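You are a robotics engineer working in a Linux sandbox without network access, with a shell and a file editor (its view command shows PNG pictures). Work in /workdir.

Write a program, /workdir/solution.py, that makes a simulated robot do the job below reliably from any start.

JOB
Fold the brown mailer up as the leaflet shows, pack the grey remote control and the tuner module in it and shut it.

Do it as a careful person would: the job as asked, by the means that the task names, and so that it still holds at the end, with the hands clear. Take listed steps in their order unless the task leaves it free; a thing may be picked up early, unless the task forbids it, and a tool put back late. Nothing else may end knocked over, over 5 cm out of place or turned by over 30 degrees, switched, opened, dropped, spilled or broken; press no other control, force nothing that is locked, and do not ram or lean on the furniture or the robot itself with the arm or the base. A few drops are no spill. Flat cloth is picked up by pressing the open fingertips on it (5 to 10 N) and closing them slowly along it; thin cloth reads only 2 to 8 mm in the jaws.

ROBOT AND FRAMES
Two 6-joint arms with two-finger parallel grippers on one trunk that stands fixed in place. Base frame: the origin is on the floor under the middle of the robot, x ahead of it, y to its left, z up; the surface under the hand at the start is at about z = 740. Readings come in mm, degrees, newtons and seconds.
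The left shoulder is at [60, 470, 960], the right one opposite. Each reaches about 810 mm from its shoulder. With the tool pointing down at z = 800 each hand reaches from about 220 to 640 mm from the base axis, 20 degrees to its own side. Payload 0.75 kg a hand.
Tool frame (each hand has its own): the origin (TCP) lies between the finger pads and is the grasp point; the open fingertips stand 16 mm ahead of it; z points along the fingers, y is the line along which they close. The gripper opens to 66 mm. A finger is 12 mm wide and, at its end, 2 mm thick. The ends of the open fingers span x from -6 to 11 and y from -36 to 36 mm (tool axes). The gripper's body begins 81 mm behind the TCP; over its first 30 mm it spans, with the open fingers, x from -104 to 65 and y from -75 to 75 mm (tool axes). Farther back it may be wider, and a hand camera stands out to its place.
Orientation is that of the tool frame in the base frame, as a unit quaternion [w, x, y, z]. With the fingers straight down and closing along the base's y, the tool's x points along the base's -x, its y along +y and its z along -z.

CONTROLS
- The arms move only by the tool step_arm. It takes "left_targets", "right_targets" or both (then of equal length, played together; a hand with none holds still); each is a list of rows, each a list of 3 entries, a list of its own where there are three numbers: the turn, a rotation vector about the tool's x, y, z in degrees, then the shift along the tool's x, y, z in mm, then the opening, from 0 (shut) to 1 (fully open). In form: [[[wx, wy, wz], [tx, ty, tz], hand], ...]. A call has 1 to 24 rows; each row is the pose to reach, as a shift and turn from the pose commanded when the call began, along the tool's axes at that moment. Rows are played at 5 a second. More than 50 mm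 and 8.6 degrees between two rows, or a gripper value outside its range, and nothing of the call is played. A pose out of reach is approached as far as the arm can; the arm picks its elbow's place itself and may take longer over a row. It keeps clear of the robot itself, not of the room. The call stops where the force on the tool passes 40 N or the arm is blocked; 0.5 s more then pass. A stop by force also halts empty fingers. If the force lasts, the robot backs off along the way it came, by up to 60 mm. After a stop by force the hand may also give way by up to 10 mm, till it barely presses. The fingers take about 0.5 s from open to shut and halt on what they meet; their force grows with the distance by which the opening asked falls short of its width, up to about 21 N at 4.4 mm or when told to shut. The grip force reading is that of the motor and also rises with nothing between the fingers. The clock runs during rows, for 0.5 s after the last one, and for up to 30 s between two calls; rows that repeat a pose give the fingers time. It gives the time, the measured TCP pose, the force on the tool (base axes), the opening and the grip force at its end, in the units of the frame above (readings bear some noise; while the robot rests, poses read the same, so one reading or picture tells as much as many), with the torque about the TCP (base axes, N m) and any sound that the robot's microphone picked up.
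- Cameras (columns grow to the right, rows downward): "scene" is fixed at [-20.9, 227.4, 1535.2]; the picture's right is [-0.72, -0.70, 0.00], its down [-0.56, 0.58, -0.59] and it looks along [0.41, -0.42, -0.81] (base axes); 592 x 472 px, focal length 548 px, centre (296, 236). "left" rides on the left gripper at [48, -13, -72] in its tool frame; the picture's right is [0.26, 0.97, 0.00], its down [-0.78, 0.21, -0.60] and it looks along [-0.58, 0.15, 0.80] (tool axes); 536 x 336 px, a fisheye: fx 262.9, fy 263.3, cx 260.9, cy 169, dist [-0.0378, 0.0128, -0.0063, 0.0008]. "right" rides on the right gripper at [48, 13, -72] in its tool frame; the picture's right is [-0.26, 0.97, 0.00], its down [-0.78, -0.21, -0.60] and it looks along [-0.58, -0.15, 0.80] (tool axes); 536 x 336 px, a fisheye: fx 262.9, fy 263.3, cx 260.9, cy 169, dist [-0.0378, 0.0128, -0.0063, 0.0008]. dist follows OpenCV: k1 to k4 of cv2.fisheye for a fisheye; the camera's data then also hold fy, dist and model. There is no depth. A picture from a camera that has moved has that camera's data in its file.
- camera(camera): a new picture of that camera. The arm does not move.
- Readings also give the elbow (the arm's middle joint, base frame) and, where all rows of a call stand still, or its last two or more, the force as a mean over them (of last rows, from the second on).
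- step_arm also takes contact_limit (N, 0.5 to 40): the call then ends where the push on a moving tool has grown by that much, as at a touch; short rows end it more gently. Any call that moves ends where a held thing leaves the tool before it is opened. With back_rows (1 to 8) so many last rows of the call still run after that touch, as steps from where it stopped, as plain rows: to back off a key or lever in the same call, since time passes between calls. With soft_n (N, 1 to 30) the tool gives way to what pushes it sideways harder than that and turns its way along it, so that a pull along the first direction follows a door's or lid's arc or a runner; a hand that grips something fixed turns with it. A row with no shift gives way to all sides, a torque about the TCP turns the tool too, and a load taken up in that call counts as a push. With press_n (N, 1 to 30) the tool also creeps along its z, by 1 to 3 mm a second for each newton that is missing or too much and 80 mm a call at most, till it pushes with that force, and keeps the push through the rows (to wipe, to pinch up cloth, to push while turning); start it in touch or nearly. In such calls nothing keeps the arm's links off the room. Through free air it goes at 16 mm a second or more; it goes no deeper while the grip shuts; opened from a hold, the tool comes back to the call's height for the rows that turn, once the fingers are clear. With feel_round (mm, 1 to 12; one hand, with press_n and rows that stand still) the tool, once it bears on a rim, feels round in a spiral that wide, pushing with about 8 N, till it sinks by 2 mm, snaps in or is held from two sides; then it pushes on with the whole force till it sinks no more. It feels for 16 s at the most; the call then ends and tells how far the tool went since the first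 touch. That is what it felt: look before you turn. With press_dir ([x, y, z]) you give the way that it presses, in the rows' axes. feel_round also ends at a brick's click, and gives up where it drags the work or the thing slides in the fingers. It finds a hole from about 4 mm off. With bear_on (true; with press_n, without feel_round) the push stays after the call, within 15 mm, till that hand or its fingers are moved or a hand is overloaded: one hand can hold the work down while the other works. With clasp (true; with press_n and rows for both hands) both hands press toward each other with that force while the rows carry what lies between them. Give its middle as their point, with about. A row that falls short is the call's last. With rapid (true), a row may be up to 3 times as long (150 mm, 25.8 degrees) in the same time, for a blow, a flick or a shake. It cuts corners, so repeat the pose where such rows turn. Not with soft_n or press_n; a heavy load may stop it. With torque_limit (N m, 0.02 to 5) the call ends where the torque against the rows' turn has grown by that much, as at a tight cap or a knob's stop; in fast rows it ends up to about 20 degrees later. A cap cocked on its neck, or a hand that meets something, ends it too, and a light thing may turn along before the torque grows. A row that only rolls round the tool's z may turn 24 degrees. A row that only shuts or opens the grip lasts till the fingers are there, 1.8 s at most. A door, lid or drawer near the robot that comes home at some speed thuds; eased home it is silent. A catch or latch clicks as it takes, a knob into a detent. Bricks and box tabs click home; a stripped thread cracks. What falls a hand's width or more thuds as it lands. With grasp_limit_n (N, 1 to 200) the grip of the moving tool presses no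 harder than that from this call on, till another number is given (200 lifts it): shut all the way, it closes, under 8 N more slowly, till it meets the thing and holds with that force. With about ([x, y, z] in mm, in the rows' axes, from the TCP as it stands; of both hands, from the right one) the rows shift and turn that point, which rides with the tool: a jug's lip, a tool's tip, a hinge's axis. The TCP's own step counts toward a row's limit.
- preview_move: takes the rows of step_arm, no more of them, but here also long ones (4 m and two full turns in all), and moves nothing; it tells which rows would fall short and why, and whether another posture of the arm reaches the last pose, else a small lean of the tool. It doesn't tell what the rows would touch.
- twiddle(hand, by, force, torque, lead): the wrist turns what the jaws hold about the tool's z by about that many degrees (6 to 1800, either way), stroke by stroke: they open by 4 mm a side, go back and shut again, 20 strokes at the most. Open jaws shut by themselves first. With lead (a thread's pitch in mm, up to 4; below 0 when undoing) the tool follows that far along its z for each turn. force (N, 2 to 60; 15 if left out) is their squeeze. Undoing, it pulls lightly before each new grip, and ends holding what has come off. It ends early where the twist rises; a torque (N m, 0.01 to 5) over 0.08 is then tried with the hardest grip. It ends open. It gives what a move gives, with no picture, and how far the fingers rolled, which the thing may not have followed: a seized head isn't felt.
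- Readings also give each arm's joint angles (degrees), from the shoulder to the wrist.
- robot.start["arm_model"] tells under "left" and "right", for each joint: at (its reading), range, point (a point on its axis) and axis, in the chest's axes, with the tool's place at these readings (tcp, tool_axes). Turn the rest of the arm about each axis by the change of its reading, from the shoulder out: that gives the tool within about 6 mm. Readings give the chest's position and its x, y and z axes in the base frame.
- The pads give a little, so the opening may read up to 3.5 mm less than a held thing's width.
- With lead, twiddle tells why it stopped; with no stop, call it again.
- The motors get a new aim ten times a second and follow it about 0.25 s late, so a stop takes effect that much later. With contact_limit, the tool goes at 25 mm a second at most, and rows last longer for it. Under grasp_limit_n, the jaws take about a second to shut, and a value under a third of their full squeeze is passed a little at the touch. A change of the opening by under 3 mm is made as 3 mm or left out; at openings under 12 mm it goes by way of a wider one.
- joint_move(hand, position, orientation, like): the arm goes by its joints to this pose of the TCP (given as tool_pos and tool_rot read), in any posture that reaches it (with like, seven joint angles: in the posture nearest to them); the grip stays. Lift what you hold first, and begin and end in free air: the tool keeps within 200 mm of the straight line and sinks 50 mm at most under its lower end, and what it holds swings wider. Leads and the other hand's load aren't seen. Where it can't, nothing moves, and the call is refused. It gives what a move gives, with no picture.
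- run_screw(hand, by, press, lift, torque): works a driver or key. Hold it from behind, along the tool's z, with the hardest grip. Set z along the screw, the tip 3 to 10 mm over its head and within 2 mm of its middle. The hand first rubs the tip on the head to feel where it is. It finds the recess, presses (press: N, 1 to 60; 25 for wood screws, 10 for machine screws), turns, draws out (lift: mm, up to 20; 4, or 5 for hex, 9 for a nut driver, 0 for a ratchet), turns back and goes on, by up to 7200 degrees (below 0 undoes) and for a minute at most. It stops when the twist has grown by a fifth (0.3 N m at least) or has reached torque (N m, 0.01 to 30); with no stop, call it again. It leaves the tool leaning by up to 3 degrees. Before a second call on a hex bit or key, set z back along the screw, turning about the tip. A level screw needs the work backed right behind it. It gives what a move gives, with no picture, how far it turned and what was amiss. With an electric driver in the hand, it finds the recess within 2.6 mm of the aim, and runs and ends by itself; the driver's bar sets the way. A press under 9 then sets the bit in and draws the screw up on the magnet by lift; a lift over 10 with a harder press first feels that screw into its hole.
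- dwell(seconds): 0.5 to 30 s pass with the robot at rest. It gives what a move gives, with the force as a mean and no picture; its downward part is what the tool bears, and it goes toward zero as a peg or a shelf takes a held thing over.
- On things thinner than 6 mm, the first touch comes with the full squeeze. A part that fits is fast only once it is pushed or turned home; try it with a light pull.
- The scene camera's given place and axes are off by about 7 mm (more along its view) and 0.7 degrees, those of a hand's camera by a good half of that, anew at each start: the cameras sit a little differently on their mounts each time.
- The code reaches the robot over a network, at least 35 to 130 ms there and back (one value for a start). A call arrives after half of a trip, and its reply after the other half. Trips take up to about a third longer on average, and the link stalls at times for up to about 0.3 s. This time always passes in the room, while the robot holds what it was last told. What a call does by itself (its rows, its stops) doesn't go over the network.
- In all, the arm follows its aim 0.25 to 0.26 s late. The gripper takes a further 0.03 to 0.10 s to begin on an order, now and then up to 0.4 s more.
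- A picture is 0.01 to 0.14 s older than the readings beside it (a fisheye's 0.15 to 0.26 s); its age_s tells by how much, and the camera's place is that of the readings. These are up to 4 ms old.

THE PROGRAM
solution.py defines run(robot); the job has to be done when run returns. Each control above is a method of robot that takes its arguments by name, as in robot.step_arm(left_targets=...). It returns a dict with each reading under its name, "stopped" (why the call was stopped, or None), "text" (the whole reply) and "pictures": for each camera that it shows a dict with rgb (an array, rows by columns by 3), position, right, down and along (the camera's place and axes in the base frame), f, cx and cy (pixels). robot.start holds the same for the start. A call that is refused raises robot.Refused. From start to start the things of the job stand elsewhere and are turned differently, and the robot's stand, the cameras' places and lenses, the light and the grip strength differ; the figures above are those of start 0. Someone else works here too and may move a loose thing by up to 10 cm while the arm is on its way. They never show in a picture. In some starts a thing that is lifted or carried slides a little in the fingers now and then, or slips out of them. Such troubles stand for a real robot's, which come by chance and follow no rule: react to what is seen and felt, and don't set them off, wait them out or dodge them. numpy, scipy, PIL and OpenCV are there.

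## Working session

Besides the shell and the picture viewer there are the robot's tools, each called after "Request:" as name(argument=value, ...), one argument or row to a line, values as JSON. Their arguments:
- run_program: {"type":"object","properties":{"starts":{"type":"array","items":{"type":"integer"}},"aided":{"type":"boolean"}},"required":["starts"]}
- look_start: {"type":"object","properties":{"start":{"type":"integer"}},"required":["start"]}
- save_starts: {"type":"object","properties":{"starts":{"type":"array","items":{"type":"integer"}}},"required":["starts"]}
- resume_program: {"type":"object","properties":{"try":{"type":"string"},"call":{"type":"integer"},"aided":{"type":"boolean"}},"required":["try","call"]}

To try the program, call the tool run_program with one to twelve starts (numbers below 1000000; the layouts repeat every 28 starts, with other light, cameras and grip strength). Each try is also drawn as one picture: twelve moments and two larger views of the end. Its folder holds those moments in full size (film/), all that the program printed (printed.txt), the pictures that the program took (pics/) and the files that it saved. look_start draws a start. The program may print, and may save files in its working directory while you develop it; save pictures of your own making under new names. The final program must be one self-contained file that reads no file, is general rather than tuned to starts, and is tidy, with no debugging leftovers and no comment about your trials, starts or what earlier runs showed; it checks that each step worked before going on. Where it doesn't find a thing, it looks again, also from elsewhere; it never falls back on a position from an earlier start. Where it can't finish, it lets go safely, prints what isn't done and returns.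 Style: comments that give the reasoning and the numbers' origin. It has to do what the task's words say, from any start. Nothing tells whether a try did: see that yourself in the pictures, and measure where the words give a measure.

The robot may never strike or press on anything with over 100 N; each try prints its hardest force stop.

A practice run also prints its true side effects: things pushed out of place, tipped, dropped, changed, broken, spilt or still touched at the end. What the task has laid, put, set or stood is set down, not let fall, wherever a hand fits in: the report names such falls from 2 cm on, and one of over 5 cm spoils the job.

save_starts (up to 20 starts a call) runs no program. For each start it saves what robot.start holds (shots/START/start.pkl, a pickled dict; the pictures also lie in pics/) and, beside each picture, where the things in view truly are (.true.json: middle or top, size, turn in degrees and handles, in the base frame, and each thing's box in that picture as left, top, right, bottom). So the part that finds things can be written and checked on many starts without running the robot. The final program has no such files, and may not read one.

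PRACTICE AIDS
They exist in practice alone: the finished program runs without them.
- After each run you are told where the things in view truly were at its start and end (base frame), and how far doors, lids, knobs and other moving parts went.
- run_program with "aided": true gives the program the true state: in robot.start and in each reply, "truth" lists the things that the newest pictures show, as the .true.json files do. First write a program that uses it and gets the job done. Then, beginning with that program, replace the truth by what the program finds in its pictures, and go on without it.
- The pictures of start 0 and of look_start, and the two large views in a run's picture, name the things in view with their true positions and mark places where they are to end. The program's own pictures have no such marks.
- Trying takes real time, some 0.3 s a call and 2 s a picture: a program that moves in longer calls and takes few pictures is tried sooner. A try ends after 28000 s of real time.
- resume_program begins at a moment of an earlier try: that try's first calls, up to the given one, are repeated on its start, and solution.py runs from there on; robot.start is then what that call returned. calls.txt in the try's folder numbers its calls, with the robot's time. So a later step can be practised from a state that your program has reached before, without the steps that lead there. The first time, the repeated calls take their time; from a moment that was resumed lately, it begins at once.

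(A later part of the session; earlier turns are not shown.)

```bash
cd /workdir && ls && wc -l src/* && cat mk.sh && cat src/h_pack.py
```

```text
__pycache__
an1.py
an2.py
an3.py
cam0.py
clear.py
dev
dq.py
dry.py
dry2.py
dv.py
fr.py
lidfit.py
lidopt.py
lidopt2.py
lidopt3.py
lidopt4.py
lidsim.py
lidsim2.py
lidsim3.py
lidsim4.py
mk.sh
pics
pv.py
rs.sh
runs
sag.py
shots
side.py
solution.py
src
srch.py
st.py
start0
sv.py
tg.py
tg2.py
tm.py
tools.py
top.py
tr.py
v
  119 src/a_head.py
   73 src/b_model.py
  283 src/c_vision.py
  302 src/d_arms.py
  145 src/e_bench.py
    8 src/extra.py
  222 src/f_setup.py
  402 src/g_fold.py
  371 src/h_pack.py
  120 src/probe.py
 2045 total
#!/bin/bash
# mk.sh final | mk.sh [until] [run_dir mark]
cd /workdir; cat src/[a-h]_*.py > solution.py
[ "$1" = final ] && exit
cat src/probe.py >> solution.py
echo "UNTIL = '$1'" >> solution.py
if [ -n "$2" ]; then echo "RESUME = ('$2', '$3')" >> solution.py; grep "MARK $3 " runs/$2/say.txt; else echo "RESUME = None" >> solution.py; fi
[ -f src/extra.py ] && cat src/extra.py >> solution.py
python3 -m py_compile solution.py


# ------------------------------------------------------------------------------------- packing
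# The lid stands over the back wall, so a hand only gets into the tray leaning toward the front.
# Both goods therefore go in at the back, and the first is drawn forward to make room.

INSIDE = ((-35, 90, 190, -80, 85, 0), (-45, 60, 200, -40, 88, 0))      # poses that see the tray's floor


def leaning(bench, turn, x, z, lean, grip=0.0, force=(0, 0, 0)):
    """The row for fingertips in the tray's middle plane, with the jaws closing from front to back."""
    R = rot(Y_AXIS, -lean) @ aim(turn, 90)
    return Row(bench.B @ pose(vec(x, 0, z) - TIP[2] * R[:, 2], R), grip, bench.B[:3, :3] @ force)


def leaning_turn(bench, arm):
    return max((90, -90), key=lambda turn: arm.margin(leaning(bench, turn, 16, 10, 22).pose))


def at_front(bench, arm, x, y, z, grip):
    return bench.at(arm, (x, y, z), aim(-90, 85), grip)


def hold_front(bench, arm, x, y):
    """Pinch the front wall from above, slide the tray to x and y by it, and press it down."""
    bench.survey(arm)
    bench.travel(arm, at_front(bench, arm, -75, 220, 100, .45))
    bench.go(arm, *(at_front(bench, arm, x, 28, z, .45) for x, z in ((-75, 90), (-57, 72), (-57, 38))), mm=15, wait=1)
    bench.grip(arm, 0.0, grasp_limit_n=200)
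    if not .8 < arm.width < 2 * CARD:
        raise Trouble('the front wall is not between the fingers')
    slide_tray(bench, arm, x, y)
    bench.press(arm, 3, 6, 8)


def free_front(bench, arm):
    bench.press(arm, 4, 0)
    bench.grip(arm, .4)
    bench.go(arm, *(at_front(bench, arm, *point, .4) for point in ((-57, 28, 72), (-75, 28, 90), (-75, 220, 100))))
    bench.park(arm)


def put_in(bench, arm, name, x, lean, extra):
    """Set a good down in the tray at x; its lower edge is 5 mm plus extra over the fingers' reach."""
    bench.survey(arm)
    if not bench.is_near(on_table(WORK_X, WORK_Y, 0), 30, 10):
        hold_front(bench, arm, WORK_X, WORK_Y)
        free_front(bench, arm)
        bench.survey(arm)
    bench.park(arm)
    arm = pick(bench, name)
    turn, width = leaning_turn(bench, arm), GOODS[name][0]
    z = CARD + 5 + width / 2 * cos_sin(lean)[1] + extra

    def row(height, grip=0.0):
        # Going down half as slanted as the hand leans keeps both fingers clear of the walls.
        return leaning(bench, turn, x - (height - z) * np.tan(np.radians(lean)) / 2, height, lean, grip)

    carry(bench, arm, arm.line([Row(pose(90 * Z_AXIS) @ arm.row.pose, 0.0)], mm=15))
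    carry(bench, arm, arm.swing(Row(pose(230 * arm.sign * Y_AXIS) @ row(120).pose, 0.0)))
    carry(bench, arm, arm.line([row(120), row(z + 8)], mm=15))
    bench.go(arm, row(z), mm=3, wait=1)
    del bench.goods[name]
    arm.load = None
    bench.grip(arm, (width + 8) / OPEN)
    bench.go(arm, row(z + 25, arm.row.grip), mm=8)
    bench.go(arm, row(130, arm.row.grip), mm=15)
    return arm


def find_inside(bench, view, name, x_range):
    """How far back in the tray a good lies."""
    allowed = Plan.cover([apply(bench.B, [(x_range[i], y, 0) for i, y in ((0, -55), (1, -55), (1, 55), (0, 55))])])
    score, T = find_block([view], GOODS[name], allowed, CARD)
    T, fit = fit_block(view, pose(CARD * Z_AXIS) @ T, GOODS[name])
    if score < .5 or fit.share < .3:
        raise Trouble(f'the {name} is not in the mailer')
    return (inv(bench.B) @ T)[0, 3]


def shift_tuner(bench, arm, start, end):
    """Move the tuner from one x to another: pushed from behind if the lid lets the hand, else drawn by its top."""
    turn, top = leaning_turn(bench, arm), CARD + GOODS['tuner module'][2]

    def row(x, z, force=(0, 0, 0)):
        # The lean keeps the hand clear of the lid at the back, and the fingers of the front wall ahead.
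        return leaning(bench, turn, x, z, np.interp(x, (-18, 27), (15, 26)), force=force)

    if end < start < -5:
        # The slanting finger meets the tuner's upper edge with its tip 28 mm from the middle.
        start, end, z, force = start + 33, end + 28, top - 6, (0, 0, 0)
    else:
        spot = 12 if start < end else 6
        start, end, z, force = start + spot, end + spot, top - 1, (.7 * np.sign(end - start), 0, -3)
    bench.travel(arm, row(-12, 130))
    bench.go(arm, row(max(start - 6, -18), z + 25), mm=15)
    bench.go(arm, row(start, z), mm=4, wait=1)
    bench.trace(arm, [row(x, z, force) for x in (start, *np.linspace(start, end, 12))])
    bench.go(arm, row(end - 2, 60), row(-12, 130), mm=12)


def settle_tuner(bench, arm, search, wanted):
    """Look for the tuner within one range of x and bring it into another; returns the last view."""
    for _ in range(5):
        view = bench.survey(arm, INSIDE)
        x = find_inside(bench, view, 'tuner module', search)
        if wanted[0] < x < wanted[1]:
            return view
        shift_tuner(bench, arm, x, np.mean(wanted))
    raise Trouble('the tuner module could not be brought to its place in the mailer')


def pack(bench, name, *place):
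    """Put a good in, unless an earlier try did; returns a hand to look into the tray with."""
    return put_in(bench, hand_for(bench, name), name, *place) if name in bench.goods else bench.right


def pack_tuner(bench):
    arm = pack(bench, 'tuner module', 16, 22, 0)
    settle_tuner(bench, arm, (-36, 36), (-30, -16))     # leaves 45 mm or more for the remote
    bench.park(arm)


def pack_remote(bench):
    arm = pack(bench, 'remote control', 28, 27, 3)
    # The opening fingers push the tuner forward, but the tuck has to come down in front of it.
    find_inside(bench, settle_tuner(bench, arm, (-36, -5), (-29, -8)), 'remote control', (5, 36))
    bench.park(arm)


# ------------------------------------------------------------------------------ shutting the lid

SHUT_X = 360        # the lid's top is reached only this near


def crease_tuck(bench, arm):
    """Pinch the tuck from the side and roll it to 112 degrees; it springs back to about 55."""
    lid = panel_frames(bench.angles)['lid']

    def row(angle, y=53, grip=0.0):
        T = lid @ turn_about((TUCK_X, 0, 0), -Y_AXIS, angle) @ pose((TUCK_X + 35, y, 0), aim(-90, 0, 90))
        return bench.at(arm, T[:3, 3], T[:3, :3], grip)

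    now = bench.angles['tuck']
    bench.expect('tuck', 54)
    bench.travel(arm, row(now, 170, .6))
    bench.go(arm, row(now, 53, .6), mm=15, wait=1)
    bench.grip(arm, 0.0, grasp_limit_n=200)
    bench.trace(arm, map(row, [*np.arange(now, 112, 4.5), 112, 112, *range(105, 55, -7)]))
    bench.grip(arm, .4)
    bench.go(arm, row(56, 170, .4), mm=15)


def crease_wing(bench, arm):
    """Sweep a wing round with one fingertip and press it flat on the lid; it springs back to square."""
    lid, name = panel_frames(bench.angles)['lid'], f'{arm.name} wing'

    def row(out, ahead, grip=1.0, force=(0, 0)):
        # Low on the wing, so that the push bends the wing's crease and not the lid's.
        T = lid @ pose((LID_X + 57, WING_Y + out, ahead), aim(-90, 0, -90) @ rot(Y_AXIS, 15))
        return bench.at(arm, T[:3, 3], T[:3, :3], grip, -1, lid[:3, :3] @ (0, *force))

    def behind(angle):
        (c, s), r = cos_sin(angle), np.interp(angle, (30, 90), (45, 39))
        give = np.interp(angle, (0, 25, 50, 100), (0, 6, 6, 0))         # the lid yields to the push
        return row(r * c + 2 * s, r * s - 2 * c + give, force=(-s, c))

    bench.expect(name, 91)
    bench.travel(arm, Row(pose(50 * Z_AXIS) @ row(130, -22).pose, 1.0))
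    bench.go(arm, row(80, -22), row(45, -22), mm=15)
    bench.trace(arm, map(behind, range(-20, 143, 6)))
    bench.trace(arm, [row(-32, HALF + 33 * g, g) for g in (.8, .6, .4, .2, .1, 0, 0, 0)], grasp_limit_n=10)
    bench.trace(arm, [row(-32, HALF + 33 * g, g) for g in (.3, .6, 1)]
                + [row(*p) for p in ((-20, 42), (0, 45), (20, 42), (40, 40), (70, 40), (100, 40))], grasp_limit_n=200)


def crease_lid(bench, arm, y):
    """Crease the wing on this hand's side, and the tuck, while the other hand holds the tray at y."""
    holder, wing = bench.other(arm), f'{arm.name} wing'
    hold_front(bench, holder, SHUT_X, y)
    bench.survey(arm, (ASIDE, ABOVE))
    if bench.angles['tuck'] < 25:
        crease_tuck(bench, arm)
    if bench.angles[wing] < 78:
        crease_wing(bench, arm)
    bench.park(arm)
    free_front(bench, holder)
    bench.survey(holder)
    bench.park(holder)
    if bench.angles['tuck'] < 25 or bench.angles[wing] < 78:
        raise Trouble(f'the tuck or the {wing} does not stay folded')


def crease_right(bench):
    crease_lid(bench, bench.right, 0)


def crease_left(bench):
    # The left hand will lie level, 12 cm over the table, and has to clear the neighbour's things.
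    crease_lid(bench, bench.left, min(bench.left_edge - 305, 0))


def outside(bench, arm, name, r, lid, tuck, R, force=0.0, off=0.0):
    """The row for shut fingertips on the outside of the lid or the tuck, r from its crease."""
    T = panel_frames({'back': 90, 'lid': lid, 'tuck': tuck})[name]
    inward = T[:3, 2]
    corner = max((R @ (x, y, 0) for x in (-5.5, 0, 5.5) for y in (-2, 0, 2)), key=lambda c: c @ inward - .01 * c @ c)
    point = apply(T, (PANELS[name][1][0] + r, 0, -HALF - off))
    return bench.at(arm, point - corner, R, force=force * inward)


def tuck_in(bench):
    """Fold the tuck under and tip the lid, till the tuck is behind the front wall; then press the lid home.

    The tuck's edge clears that wall only if it is bent by 104 degrees when the lid passes 60; 121
    leaves 15 mm to spare. The left fingertips bend the tuck and the right ones tip the lid, at the
    height where their pushes cancel, since the light box would slide away from either one alone.
    """
    left, right = bench.arms
    trims = dict.fromkeys(bench.arms, np.zeros(3))

    def on_lid(lid, force=0.0, off=0.0):
        return outside(bench, right, 'lid', 38, lid, 0, aim(-121, 43, 45), force, off)

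    def on_tuck(lid, tuck, r, force=0.0, off=0.0):
        R = aim(-20, np.interp(lid + tuck, (100, 165), (70, 55)))
        return outside(bench, left, 'tuck', r, lid, tuck, R, force, off)

    def play(paths, lid):
        """The arms yield by up to 6 mm a newton here, so what one falls short is added to its next rows."""
        bench.play({arm: [row._replace(pose=pose(trims[arm]) @ row.pose) for row in paths[arm]] for arm in paths})
        across = bench.B[:3, :3] @ rot(Y_AXIS, -lid) @ X_AXIS
        for arm, rows in paths.items():
            short = apply(rows[-1].pose, TIP) - apply(arm.tool(), TIP)
            # Along the lid, the right hand would only drag the box.
            trims[arm] = trims[arm] + .5 * (short if arm is left else across * (across @ short))

    # The lid's and the tuck's angle, the left fingertips' distance from the crease, and both hands' forces.
    stations = vec((0, 53, 42, 0, 0), (13, 72, 42, .6, 0), (24, 92, 42, 1.2, 0), (34, 112, 42, 1.8, 1.3),
                   (44, 120, 42, 1.9, 2.2), (57, 121, 39, 2.1, 2.8), (70, 115, 29, 2.6, 3.3))
    stations[:, 0] = stations[:, 0].clip(bench.angles['lid'])
    bench.travel(left, Row(pose((0, 100, 10)) @ on_tuck(*stations[0, :4], 30).pose, 0.0))
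    for off in (16, 7):
        play({left: left.line([on_tuck(*stations[0, :4], off)], mm=12)}, 0)
    for a, b in zip(stations, stations[1:3]):
        play({left: [on_tuck(*p[:4]) for p in np.linspace(a, b, 7)[1:]]}, 0)
    lid = stations[2, 0]
    bench.travel(right, Row(pose((0, -130, 60)) @ on_lid(lid, 0, 20).pose, 0.0))
    for off in (20, 8, 0):
        play({right: right.line([on_lid(lid, 0, off)], mm=12)}, lid)
    for a, b in zip(stations[2:], stations[3:]):
        PEEK(bench)
        for part in np.split(np.linspace(a, b, 9)[1:], 2):
            play({left: [on_tuck(*p[:4]) for p in part], right: [on_lid(p[0], p[4]) for p in part]}, part[-1, 0])
    # The left fingertips, now just over the front wall, stay till the tuck's edge is well down behind it.
    play({left: [on_tuck(70, 108, 29, 2)], right: [on_lid(lid, 4.5) for lid in (72, 74, 76, 78)]}, 78)
    play({left: [on_tuck(70, 100, 29, 0, off) for off in (0, 8, 16, 25, 35)],
          right: [on_lid(lid, 5) for lid in (79, 80, 82, 84, 86)]}, 86)
    bench.trace(right, [on_lid(90, force) for force in (7, 9, 11, 11, 7, 3, 0)])
    bench.play({arm: arm.line([Row(pose(90 * Z_AXIS) @ arm.row.pose, 0.0)]) for arm in bench.arms})
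    bench.park(*bench.arms)


def press_lid(bench, arm):
    """Press on the lid near its front; returns how far it then stands over the walls."""
    def row(force, off=0):
        return outside(bench, arm, 'lid', 92, 90, 90, aim(-60, 85), force, off)

    bench.travel(arm, row(0, 70))
    bench.go(arm, row(0, 15), mm=15)
    bench.trace(arm, [row(0, off) for off in (12, 9, 6, 3, 0)] + [row(force) for force in (2, 4, 6, 6)])
    height = (arm.tool() - arm.row.pose)[2, 3]
    bench.rise(arm, 70)
    return height


def check_lid(bench):
    bench.expect('lid', 90, 90)
    bench.angles['tuck'] = 60.0     # as it rests when it is free; in the box it is out of sight
    bench.survey(bench.right, (ASIDE, ABOVE))
    if bench.angles['lid'] < 65:
        raise Trouble('the lid did not stay shut')


def shut_lid(bench):
    if bench.angles['lid'] < 62:
        if not bench.is_near(on_table(SHUT_X, bench.B[1, 3], 0), 30, 10) and bench.angles['lid'] < 20:
            hold_front(bench, bench.right, SHUT_X, 0)
            free_front(bench, bench.right)
        bench.survey(bench.left, (ASIDE, ABOVE))
        bench.park(bench.left)
        bench.doubts['lid'] = np.linspace(0, 90, 13)
        tuck_in(bench)
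    check_lid(bench)
    if press_lid(bench, bench.right) > 7:
        raise Trouble('something keeps the lid from shutting fully')
    check_lid(bench)
    bench.park(bench.right)


# ----------------------------------------------------------------------------------- the whole job

# Each step begins and ends with the hands parked, and goes on from how it finds things.
STEPS = ((set_up, 'find the mailer'),
         (make_room, 'lay it within reach'),
         (prepare_left, 'crease the flaps on the left'),
         (prepare_right, 'crease the flaps on the right'),
         (tilt_back, 'lift the back wall'),
         (tilt_front, 'lift the front wall'),
         (fold_right, 'raise these walls and lock the right side over their ears'),
         (fold_left, 'lock the left side'),
         (pack_tuner, 'pack the tuner module'),
         (pack_remote, 'pack the remote control'),
         (crease_right, 'fold the tuck and the right wing'),
         (crease_left, 'fold the left wing'),
         (shut_lid, 'shut the lid'))


def retreat(bench):
    """Let go safely from wherever a step ended; a hand that holds the mailer down goes last."""
    for arm in sorted(bench.arms, key=lambda arm: arm not in bench.movers):
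        for _ in range(3):
            with suppress(Trouble, bench.robot.Refused):
                if holds(arm):
                    put_back(bench, arm)
                bench.back_out(arm)
                bench.park(arm)
                break


def take_stock(bench):
    """See how things stand after a step that went wrong."""
    for name in ('front', 'back'):
        if not bench.locked and bench.angles[name] > 45:
            bench.expect(name, 48)      # it was only held up, and has sprung back
    if bench.sightings:
        bench.survey(bench.right)
        bench.park(bench.right)
    for arm in bench.arms:
        if arm.load and not holds(arm):
            name, arm.load = arm.load, None
            try:
                locate_goods(bench, [name])
            except Trouble:
                del bench.goods[name]       # not on the table: the packing looks for it in the tray
            bench.park(*bench.arms)


def attempt(bench, step):
    """Try a step up to four times; returns why the last try failed, or None."""
    for tries in range(4):
        try:
            if tries:
                take_stock(bench)
            return step(bench)
        except (Trouble, bench.robot.Refused) as trouble:
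            why = trouble
            retreat(bench)
        if any(map(holds, bench.arms)):
            break       # any further move would open the hand in mid-air
    return why


def run(robot):
    bench = Bench(robot)
    for done, (step, _) in enumerate(STEPS):
        why = attempt(bench, step)
        if why:
            print(f'Gave up: {why}. Not done: {"; ".join(task for _, task in STEPS[done:])}.')
            return
    print('The mailer is folded, packed and shut.')
```

```bash
cd /workdir && cat src/extra.py && cat src/probe.py && cat src/e_bench.py
```

```text
STRICT = True
def PEEK(b):
    for a in (b.left, b.right, None): b.look(a); b.robot.log[-1]['hands'] = [x.tool() for x in b.arms]
_check = check_lid
def check_lid(b):
    for sight in ((0,170,120,-90,55,0),(-60,170,110,-70,55,0),(40,170,110,-100,60,0),(0,150,100,-90,60,90),(0,150,100,-90,60,-70)):
        with suppress(Trouble): b.travel(b.right, b.at(b.right, sight[:3], aim(*sight[3:]), 1.0), wait=1); b.look(b.right)
    b.park(b.right); b.look(); _check(b)


# ============================ development probe (not part of the final program)
import pickle, copy, inspect, traceback, time, os, sys
np.set_printoptions(precision=1, suppress=True, linewidth=250)
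TN = {n: 'brown mailer ' + {'front': 'front wall', 'back': 'back wall', 'lid': 'lid', 'tuck': 'tuck flap'}.get(
    n, n.replace('outer', 'outer wall').replace('top', 'wall top').replace('inner', 'inner wall').replace('wing', 'lid wing')) for n in list(PANELS)[1:]}
def short(n): return ''.join(w[0] for w in n.split()[:-1]) + n.split()[-1][:3] if ' ' in n else n
class Spy:
    def __init__(s, robot):
        s.robot, s.start, s.Refused = robot, robot.start, robot.Refused
        s.moves = []; s.n = 0; s.ang = {}; s.B = None; s.things = {}; s.lines = []; s.log = []; s.states = {}; s.shown = {}; s.last = robot.start; s.t0 = time.time(); s.note(robot.start)
    def note(s, r):
        T = r.get('truth')
        if T:
            T = {t['name']: t for t in (T['things'] if isinstance(T, dict) else T)}; s.things.update(T)
            s.ang.update({n: T[k]['now'] for n, k in TN.items() if k in T}); m = T.get('brown mailer')
            if m: s.B = on_table(*m['centre'][:2], m['yaw'] + 90)
        return r
    def call(s, f, k):
        r = s.note(getattr(s.robot, f)(**k)); s.n += 1
        if f != 'camera': s.last = r
        if r.get('stopped'): s.say('STOP', r['stopped'][:80])
        if r.get('heard'): s.say('HEARD', r['heard'])
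        for key in r:
            if 'out of reach' in key: s.say('REACH', key[:6], str(r[key])[:150])
        return r
    def step_arm(s, **k): return s.call('step_arm', k)
    def joint_move(s, **k): s.say('. sync', k['hand']); return s.call('joint_move', k)
    def camera(s, **k): return s.call('camera', k)
    def dwell(s, **k): return s.call('dwell', k)
    def say(s, *a): s.lines.append(f'#{s.n} ' + ' '.join(str(np.round(x, 1)) if isinstance(x, (np.ndarray, float)) else str(x) for x in a))
    def changes(s):
        now = {k: round(v) for k, v in s.ang.items()}; out = ' '.join(f'{short(k)}={v}' for k, v in now.items() if abs(v - s.shown.get(k, 0)) > 1)
        s.shown.update({k: v for k, v in now.items() if abs(v - s.shown.get(k, 0)) > 1})
        if s.B is not None:
            b = vec(*s.B[:2, 3], yaw_of(s.B)).round().astype(int)
            if abs(b - s.shown.get('B', 0)).max() > 1: s.shown['B'] = b; out += f' B{b}'
        return out
def caller():
    skip = ('caller', 'play', 'trace', 'go', 'travel', 'grip', 'press', 'rise', 'park', 'carry', 'pin_command', 'look', 'survey', 'measure', 'play2', 'wrapped', '<genexpr>', '<listcomp>')
    f = inspect.currentframe()
    while f.f_code.co_name in skip: f = f.f_back
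    return f'{f.f_code.co_name}:{f.f_lineno - f.f_code.co_firstlineno}'
def wrap(cls, name):
    def deco(g):
        f = cls[name] if isinstance(cls, dict) else getattr(cls, name)
        def wrapped(*a, **k): return g(f, *a, **k)
        cls.__setitem__(name, wrapped) if isinstance(cls, dict) else setattr(cls, name, wrapped)
    return deco
@wrap(Rig, 'play')
def play(f, b, paths, *a, **k):
    s = b.robot
    if hasattr(type(s.robot), 'check'): s.robot.check(b, b.orders_for(paths), caller())
    try: return f(b, paths, *a, **k)
    finally:
        for arm in paths:
            q = arm.solve(arm.reading); o = arm.order
            if q is not None: s.moves.append((s.n, arm.name, caller(), o.joints, o.lead, arm.solve(o.command), q, o.row.force))
        for arm in list(paths)[:2 if 'tuck_in' in caller() else 1]:
          if b.B is not None: s.say('.', caller(), arm.name[0], b.tip(arm), 'e', (b.tip(arm) - arm.mirror @ apply(inv(b.B) @ arm.row.pose, TIP)).round().astype(int), 'F', (arm.mirror @ b.B[:3, :3].T @ s.last[arm.name + '_ft_force']).round().astype(int), 'w', arm.width, 'o', int(norm(s.last[b.other(arm).name + '_ft_force'])), s.changes())
@wrap(Rig, 'look')
def look(f, b, arm=None):
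    s = b.robot; v = f(b, arm); v.arm = arm
    s.log.append(dict(n=s.n, cam=arm.name if arm else 'scene', by=caller(), picture=v.picture, camera=v.camera, seen=v.seen > 0, B=b.B, angles=dict(b.angles), tB=s.B, tang=dict(s.ang), things={k: t for k, t in s.things.items() if 'mailer' not in k}, goods=dict(b.goods)))
    return v
def off(s, B): return None if s.B is None else vec(*(inv(s.B) @ B)[:2, 3], yaw_of(inv(s.B) @ B))
FITS = []
@wrap(Fit, '__init__')
def fit_init(f, self, *a): f(self, *a); FITS.append(self)
def fit_says(): x = FITS[-1]; return f'n{x.count} s{x.share:.2f} e{x.error:.2f}'
@wrap(Bench, 'measure')
def measure(f, b, view, B):
    scans = list(b.doubts); ok = f(b, view, B); s = b.robot; s.log[-1].update(fitB=b.B, fit=dict(b.angles), ok=ok, scans=scans)
    s.say('SURVEY', caller(), view.arm.name[0], ok, fit_says(), 'B', vec(*b.B[:2, 3], yaw_of(b.B)).round(), 'off', off(s, b.B), ' '.join(f'{short(k)}={v:.0f}/{s.ang.get(k, -99):.0f}' for k, v in b.angles.items() if (abs(v - s.ang.get(k, v)) > 5 or k in (scans or ()))))
    return ok
@wrap(Bench, 'fit_errors')
def fit_errors(f, b): m = f(b); b.robot.say('. cal', b.sightings[-1].arm.name[0], fit_says(), 'misfit', m, 'off', off(b.robot, b.B)); return m
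@wrap(globals(), 'fit_block')
def _fit_block(f, view, T, size):
    R, fit = f(view, T, size); s = SPY[0]; t = s.things.get('tuner module' if size[0] == 40 else 'grey remote control')
    s.say('BLOCK', caller(), fit_says(), vec(*R[:2, 3], yaw_of(R)).round(), 'off', t and vec(*(R[:2, 3] - t['centre'][:2]), (yaw_of(R) - t['yaw'] + 90) % 180 - 90)); return R, fit
@wrap(globals(), 'find_block')
def _find_block(f, view, size, *a):
    sc, T = f(view, size, *a); SPY[0].say('. find', size[1], f'{sc:.2f}', vec(*T[:2, 3], yaw_of(T)).round()); return sc, T
@wrap(globals(), 'map_table')
def _map_table(f, b, v): f(b, v); b.robot.say('MAP room', b.room, 'edge', b.left_edge)
@wrap(globals(), 'free_spot')
def _free_spot(f, b, *a): r = f(b, *a); b.robot.say('SPOT', a[0], vec(*r)); return r
SPY = []
def freeze(b):
    return dict(known={a.name: a.command_known for a in b.arms}, B=b.B, angles=dict(b.angles), goods=dict(b.goods), places=list(b.places), sightings=[(x.arm.name, *x[1:]) for x in b.sightings], more={k: copy.deepcopy(v) for k, v in vars(b).items() if k not in ('robot', 'movers', 'arms', 'left', 'right', 'sightings', 'B', 'angles', 'goods', 'places')},
                arms=[(a.errors, tuple(a.order.row), tuple(a.order[1:])) for a in b.arms], spy=(b.robot.n, dict(b.robot.ang), b.robot.B, dict(b.robot.things)), last={k: v for k, v in b.robot.last.items() if k != 'pictures'})
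def thaw(b, st):
    b.B, b.angles, b.goods, b.places = st['B'], dict(st['angles']), dict(st['goods']), list(st['places']); vars(b).update(st['more'])
    b.sightings = [Sighting(getattr(b, x[0]), *x[1:]) for x in st['sightings']]
    for a, (e, row, rest) in zip(b.arms, st['arms']): a.errors = e; a.command_known = st.get('known', {}).get(a.name, True); a.order = Order(Row(*row), *rest)
    s = b.robot; s.n, s.ang, s.B, s.things = st['spy']
@wrap(globals(), 'retreat')
def _retreat(f, b):
    e = sys.exc_info()[1]; b.robot.say('TROUBLE', [f'{x.name}:{x.lineno}' for x in traceback.extract_tb(e.__traceback__) if x.name != 'wrapped'][1:], repr(e)[:130]); print(b.robot.lines[-1][-150:])
    if STRICT: raise KeyError('strict')
    f(b)
STRICT = False
def run(robot):
    s = Spy(robot); SPY[:] = [s]; b = Bench(s); names = [f.__name__ for f, _ in STEPS]; first = 0
    try:
        if RESUME:
            thaw(b, pickle.load(open(f'/workdir/runs/{RESUME[0]}/states.pkl', 'rb'))[RESUME[1]]); first = names.index(RESUME[1]) + 1
        if hasattr(type(robot), 'prepare'): first = robot.prepare(b, names, first)
        for f, _ in STEPS[first:]:
            why = attempt(b, f)
            if why: s.say('GAVE UP', f.__name__, why); print(s.lines[-1]); return
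            s.states[f.__name__] = freeze(b); s.say('MARK', f.__name__, 't', s.last.get('t'), f'real {time.time() - s.t0:.0f}', s.changes())
            if f.__name__ == UNTIL: break
        print('ok')
    except Exception as e:
        s.say('FAIL', [f'{x.name}:{x.lineno}' for x in traceback.extract_tb(e.__traceback__) if x.name != 'wrapped'][1:], repr(e)); print(s.lines[-1][-150:])
    finally:
        open('say.txt', 'w').write('\n'.join(s.lines) + '\n'); pickle.dump(s.moves, open('moves.pkl', 'wb')); pickle.dump(s.log, open('log.pkl', 'wb')); pickle.dump(s.states, open('states.pkl', 'wb'))


# --------------------------------------------------------------------- keeping track of the mailer

# Hand poses for pictures: the fingertips' x, y and z from the mailer, heading, pitch and roll.
# Two show the whole mailer. Calibration takes poses like those of the work, because the errors
# of the readings change with the posture.
ABOVE, ASIDE = (-70, 60, 200, -15, 88, 0), (-40, 150, 190, -60, 80, 0)
FIRST_SIGHTS = ((0, 90, 200, -20, 90, 0), (20, 70, 140, -40, 75, 70), (0, 150, 130, -90, 60, 0),
                (60, 120, 120, -100, 65, -70))
CLOSE_SIGHTS = (ABOVE, (-60, 100, 100, -20, 70, 30), (0, 20, 100, -60, 60, 90), (0, 150, 100, -90, 60, 0),
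                (60, 120, 100, -110, 60, -70), (60, 80, 110, -70, 85, -80), (0, 20, 100, -60, 60, -90), ASIDE)

# A picture of the flat blank: the joint readings, the camera's pose from the blank, how well that
# is known, and the number of the place where the blank lay.
Sighting = namedtuple('Sighting', 'arm joints weights camera sureness place')


class Bench(Rig):
    """The robot, and what it knows of the mailer: its pose B and its crease angles."""

    def __init__(self, robot):
        super().__init__(robot)
        self.B, self.angles = None, dict.fromkeys(list(PANELS)[1:], 0.0)
        self.doubts = {}        # crease: the angles to try for it in the next survey
        self.locked = set()     # the names of the sides whose tabs are home
        self.sightings, self.places = [], []
        self.goods = {}         # name: pose, while it lies on the table
        self.mat = self.area = self.room = self.left_edge = self.home = None        # see map_table

    def at(self, arm, point, R, grip=0.0, finger=0, force=(0, 0, 0)):
        """The row that puts the fingertips at a point; all in the mailer's frame, mirrored for the right hand.

        With finger 1 or -1 it is the tip of the finger on that side of the tool's y.
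        """
        R = arm.mirror @ R @ arm.mirror
        tip = TIP + finger * arm.sign * grip * OPEN / 2 * Y_AXIS
        return Row(self.B @ pose(arm.mirror @ point - R @ tip, R), grip, self.B[:3, :3] @ arm.mirror @ force)

    def tip(self, arm):
        """Where the fingertips are, in the terms of at()."""
        return arm.mirror @ apply(inv(self.B) @ arm.tool(), TIP)

    def find_blank(self):
        """Roughly; the scene camera is asked first, as it is less far off than the hands."""
        for height in (0, 90):
            self.play({arm: arm.swing(Row(pose((330, (330 - height) * arm.sign, 1000 + height),
                                               aim(-20 * arm.sign, 90)), 1.0)) for arm in self.arms})
            for arm in (None, *self.arms):
                score, self.B = find_blank(self.look(arm))
                if score > .55:
                    return
        raise Trouble('the flat mailer was not found')

    def calibrate(self, sights):
        """Learn the errors of both arms' readings from pictures of the flat blank.

        The left hand looks first and last, so if someone moves the blank meanwhile, the pictures
        disagree. Then they are dropped and taken again.
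        """
        for _ in range(3):
            before = len(self.sightings), [arm.errors for arm in self.arms]
            self.places.append(self.B)
            if all(self.sight_blank(arm, some) for arm, some in
                   ((self.left, sights), (self.right, sights), (self.left, sights[:1]))):
                return
            del self.sightings[before[0]:], self.places[-1]
            self.left.errors, self.right.errors = before[1]
            self.find_blank()
        raise Trouble('the arms could not be calibrated on the blank')

    def sight_blank(self, arm, sights):
        """Take pictures from these poses; tells whether most were good and agree with all before."""
        good, misfit = 0, 0.0
        for x, y, z, heading, pitch, roll in sights:
            R = arm.mirror @ aim(heading, pitch, roll) @ arm.mirror
            poses = [pose(self.B[:3, 3] + arm.mirror @ (x, y + nearer, z) - R @ TIP, R) for nearer in (0, 40, 80, 120)]
            self.travel(arm, Row(max(poses, key=lambda T: min(arm.margin(T), 10)), 1.0), wait=1)
            camera, fit = fit_camera(self.look(arm), self.B, sum(s.arm is arm for s in self.sightings) < 3)
            if fit.count > 60 and fit.share > .6:
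                # Beside the picture's own error there is play in the joints: 0.4 mm and 0.12 degrees.
                spread = inv(fit.information) + np.diag(np.repeat((.4, .12), 3) ** 2)
                q = arm.solve(arm.reading)
                self.sightings.append(Sighting(arm, q, arm.weights(q), inv(self.B) @ camera,
                                               np.linalg.cholesky(inv(spread)).T, len(self.places) - 1))
                good, misfit = good + 1, self.fit_errors()
        self.park(arm)
        return good > len(sights) / 2 and misfit < 6

    def fit_errors(self):
        """Fit the errors and the blank's places to all sightings; returns the worst one's misfit."""
        n = len(ERROR_SIZES)

        def unpack(x):
            return ({self.left: x[:n], self.right: x[n:2 * n]},
                    [B @ planar(d) for B, d in zip(self.places, x[2 * n:].reshape(-1, 3))])

        def misfits(x):
            errors, places = unpack(x * sizes)
            return np.concatenate([x] + [
                s.sureness @ to_six(inv(places[s.place] @ s.camera) @ s.arm.true_pose(s.joints, errors[s.arm], s.weights)
                                    @ s.arm.mount @ from_six(errors[s.arm][12:18])) for s in self.sightings])

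        sizes = np.r_[ERROR_SIZES, ERROR_SIZES, (40, 40, 6) * len(self.places)]
        start = np.r_[self.left.errors, self.right.errors, (0, 0, 0) * len(self.places)] / sizes
        result = least_squares(misfits, start, loss='soft_l1', f_scale=2, max_nfev=8)
        errors, self.places = unpack(result.x * sizes)
        self.B = self.places[-1]
        for arm in self.arms:
            arm.errors = errors[arm]
            arm.order = arm.order._replace(row=arm.row._replace(pose=arm.pose_at(arm.order.joints)))
        return norm(result.fun[len(sizes):].reshape(-1, 6), axis=1).max() / np.sqrt(6)

    def expect(self, name, angle, most=100):
        """A crease is being worked: it should come to rest at this angle, but may be anywhere up to most."""
        self.angles[name], self.doubts[name] = angle, np.linspace(0, most, 13)

    def survey(self, arm, sights=(ABOVE, ASIDE)):
        """Measure the mailer's pose and creases anew, from the first of these poses that shows it well."""
        for x, y, z, *angles in sights:
            self.travel(arm, self.at(arm, (x, y, z), aim(*angles), 1.0), wait=1)
            view = self.look(arm)
            if self.measure(view, self.B) or self.measure(view, scan_place(view, self.B, self.angles)):
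                return view
        raise Trouble('the mailer does not look as it should')

    def measure(self, view, B):
        """Fit the mailer to a view, and keep the result if most of the silhouette agrees."""
        # A crease that has not been worked springs back flat; a worked one may rest some degrees off.
        loose = {name: 5 if abs(angle) > 5 else 1 for name, angle in self.angles.items()}
        angles = self.angles
        for _ in range(2):
            for name, choices in self.doubts.items():
                angles = {**angles, name: scan_crease(view, B, angles, name, choices)}
                loose[name] = 8
            B, angles, fit = fit_mailer(view, B, angles, loose)
        if fit.count < 60 or fit.share < .5:
            return False
        self.B, self.angles = B, {name: angle if loose[name] > 1 else 0.0 for name, angle in angles.items()}
        self.doubts = {}
        return True

    def is_near(self, goal, mm, deg):
        distance, angle = gap(self.B, goal)
        return distance < mm and angle < deg
```

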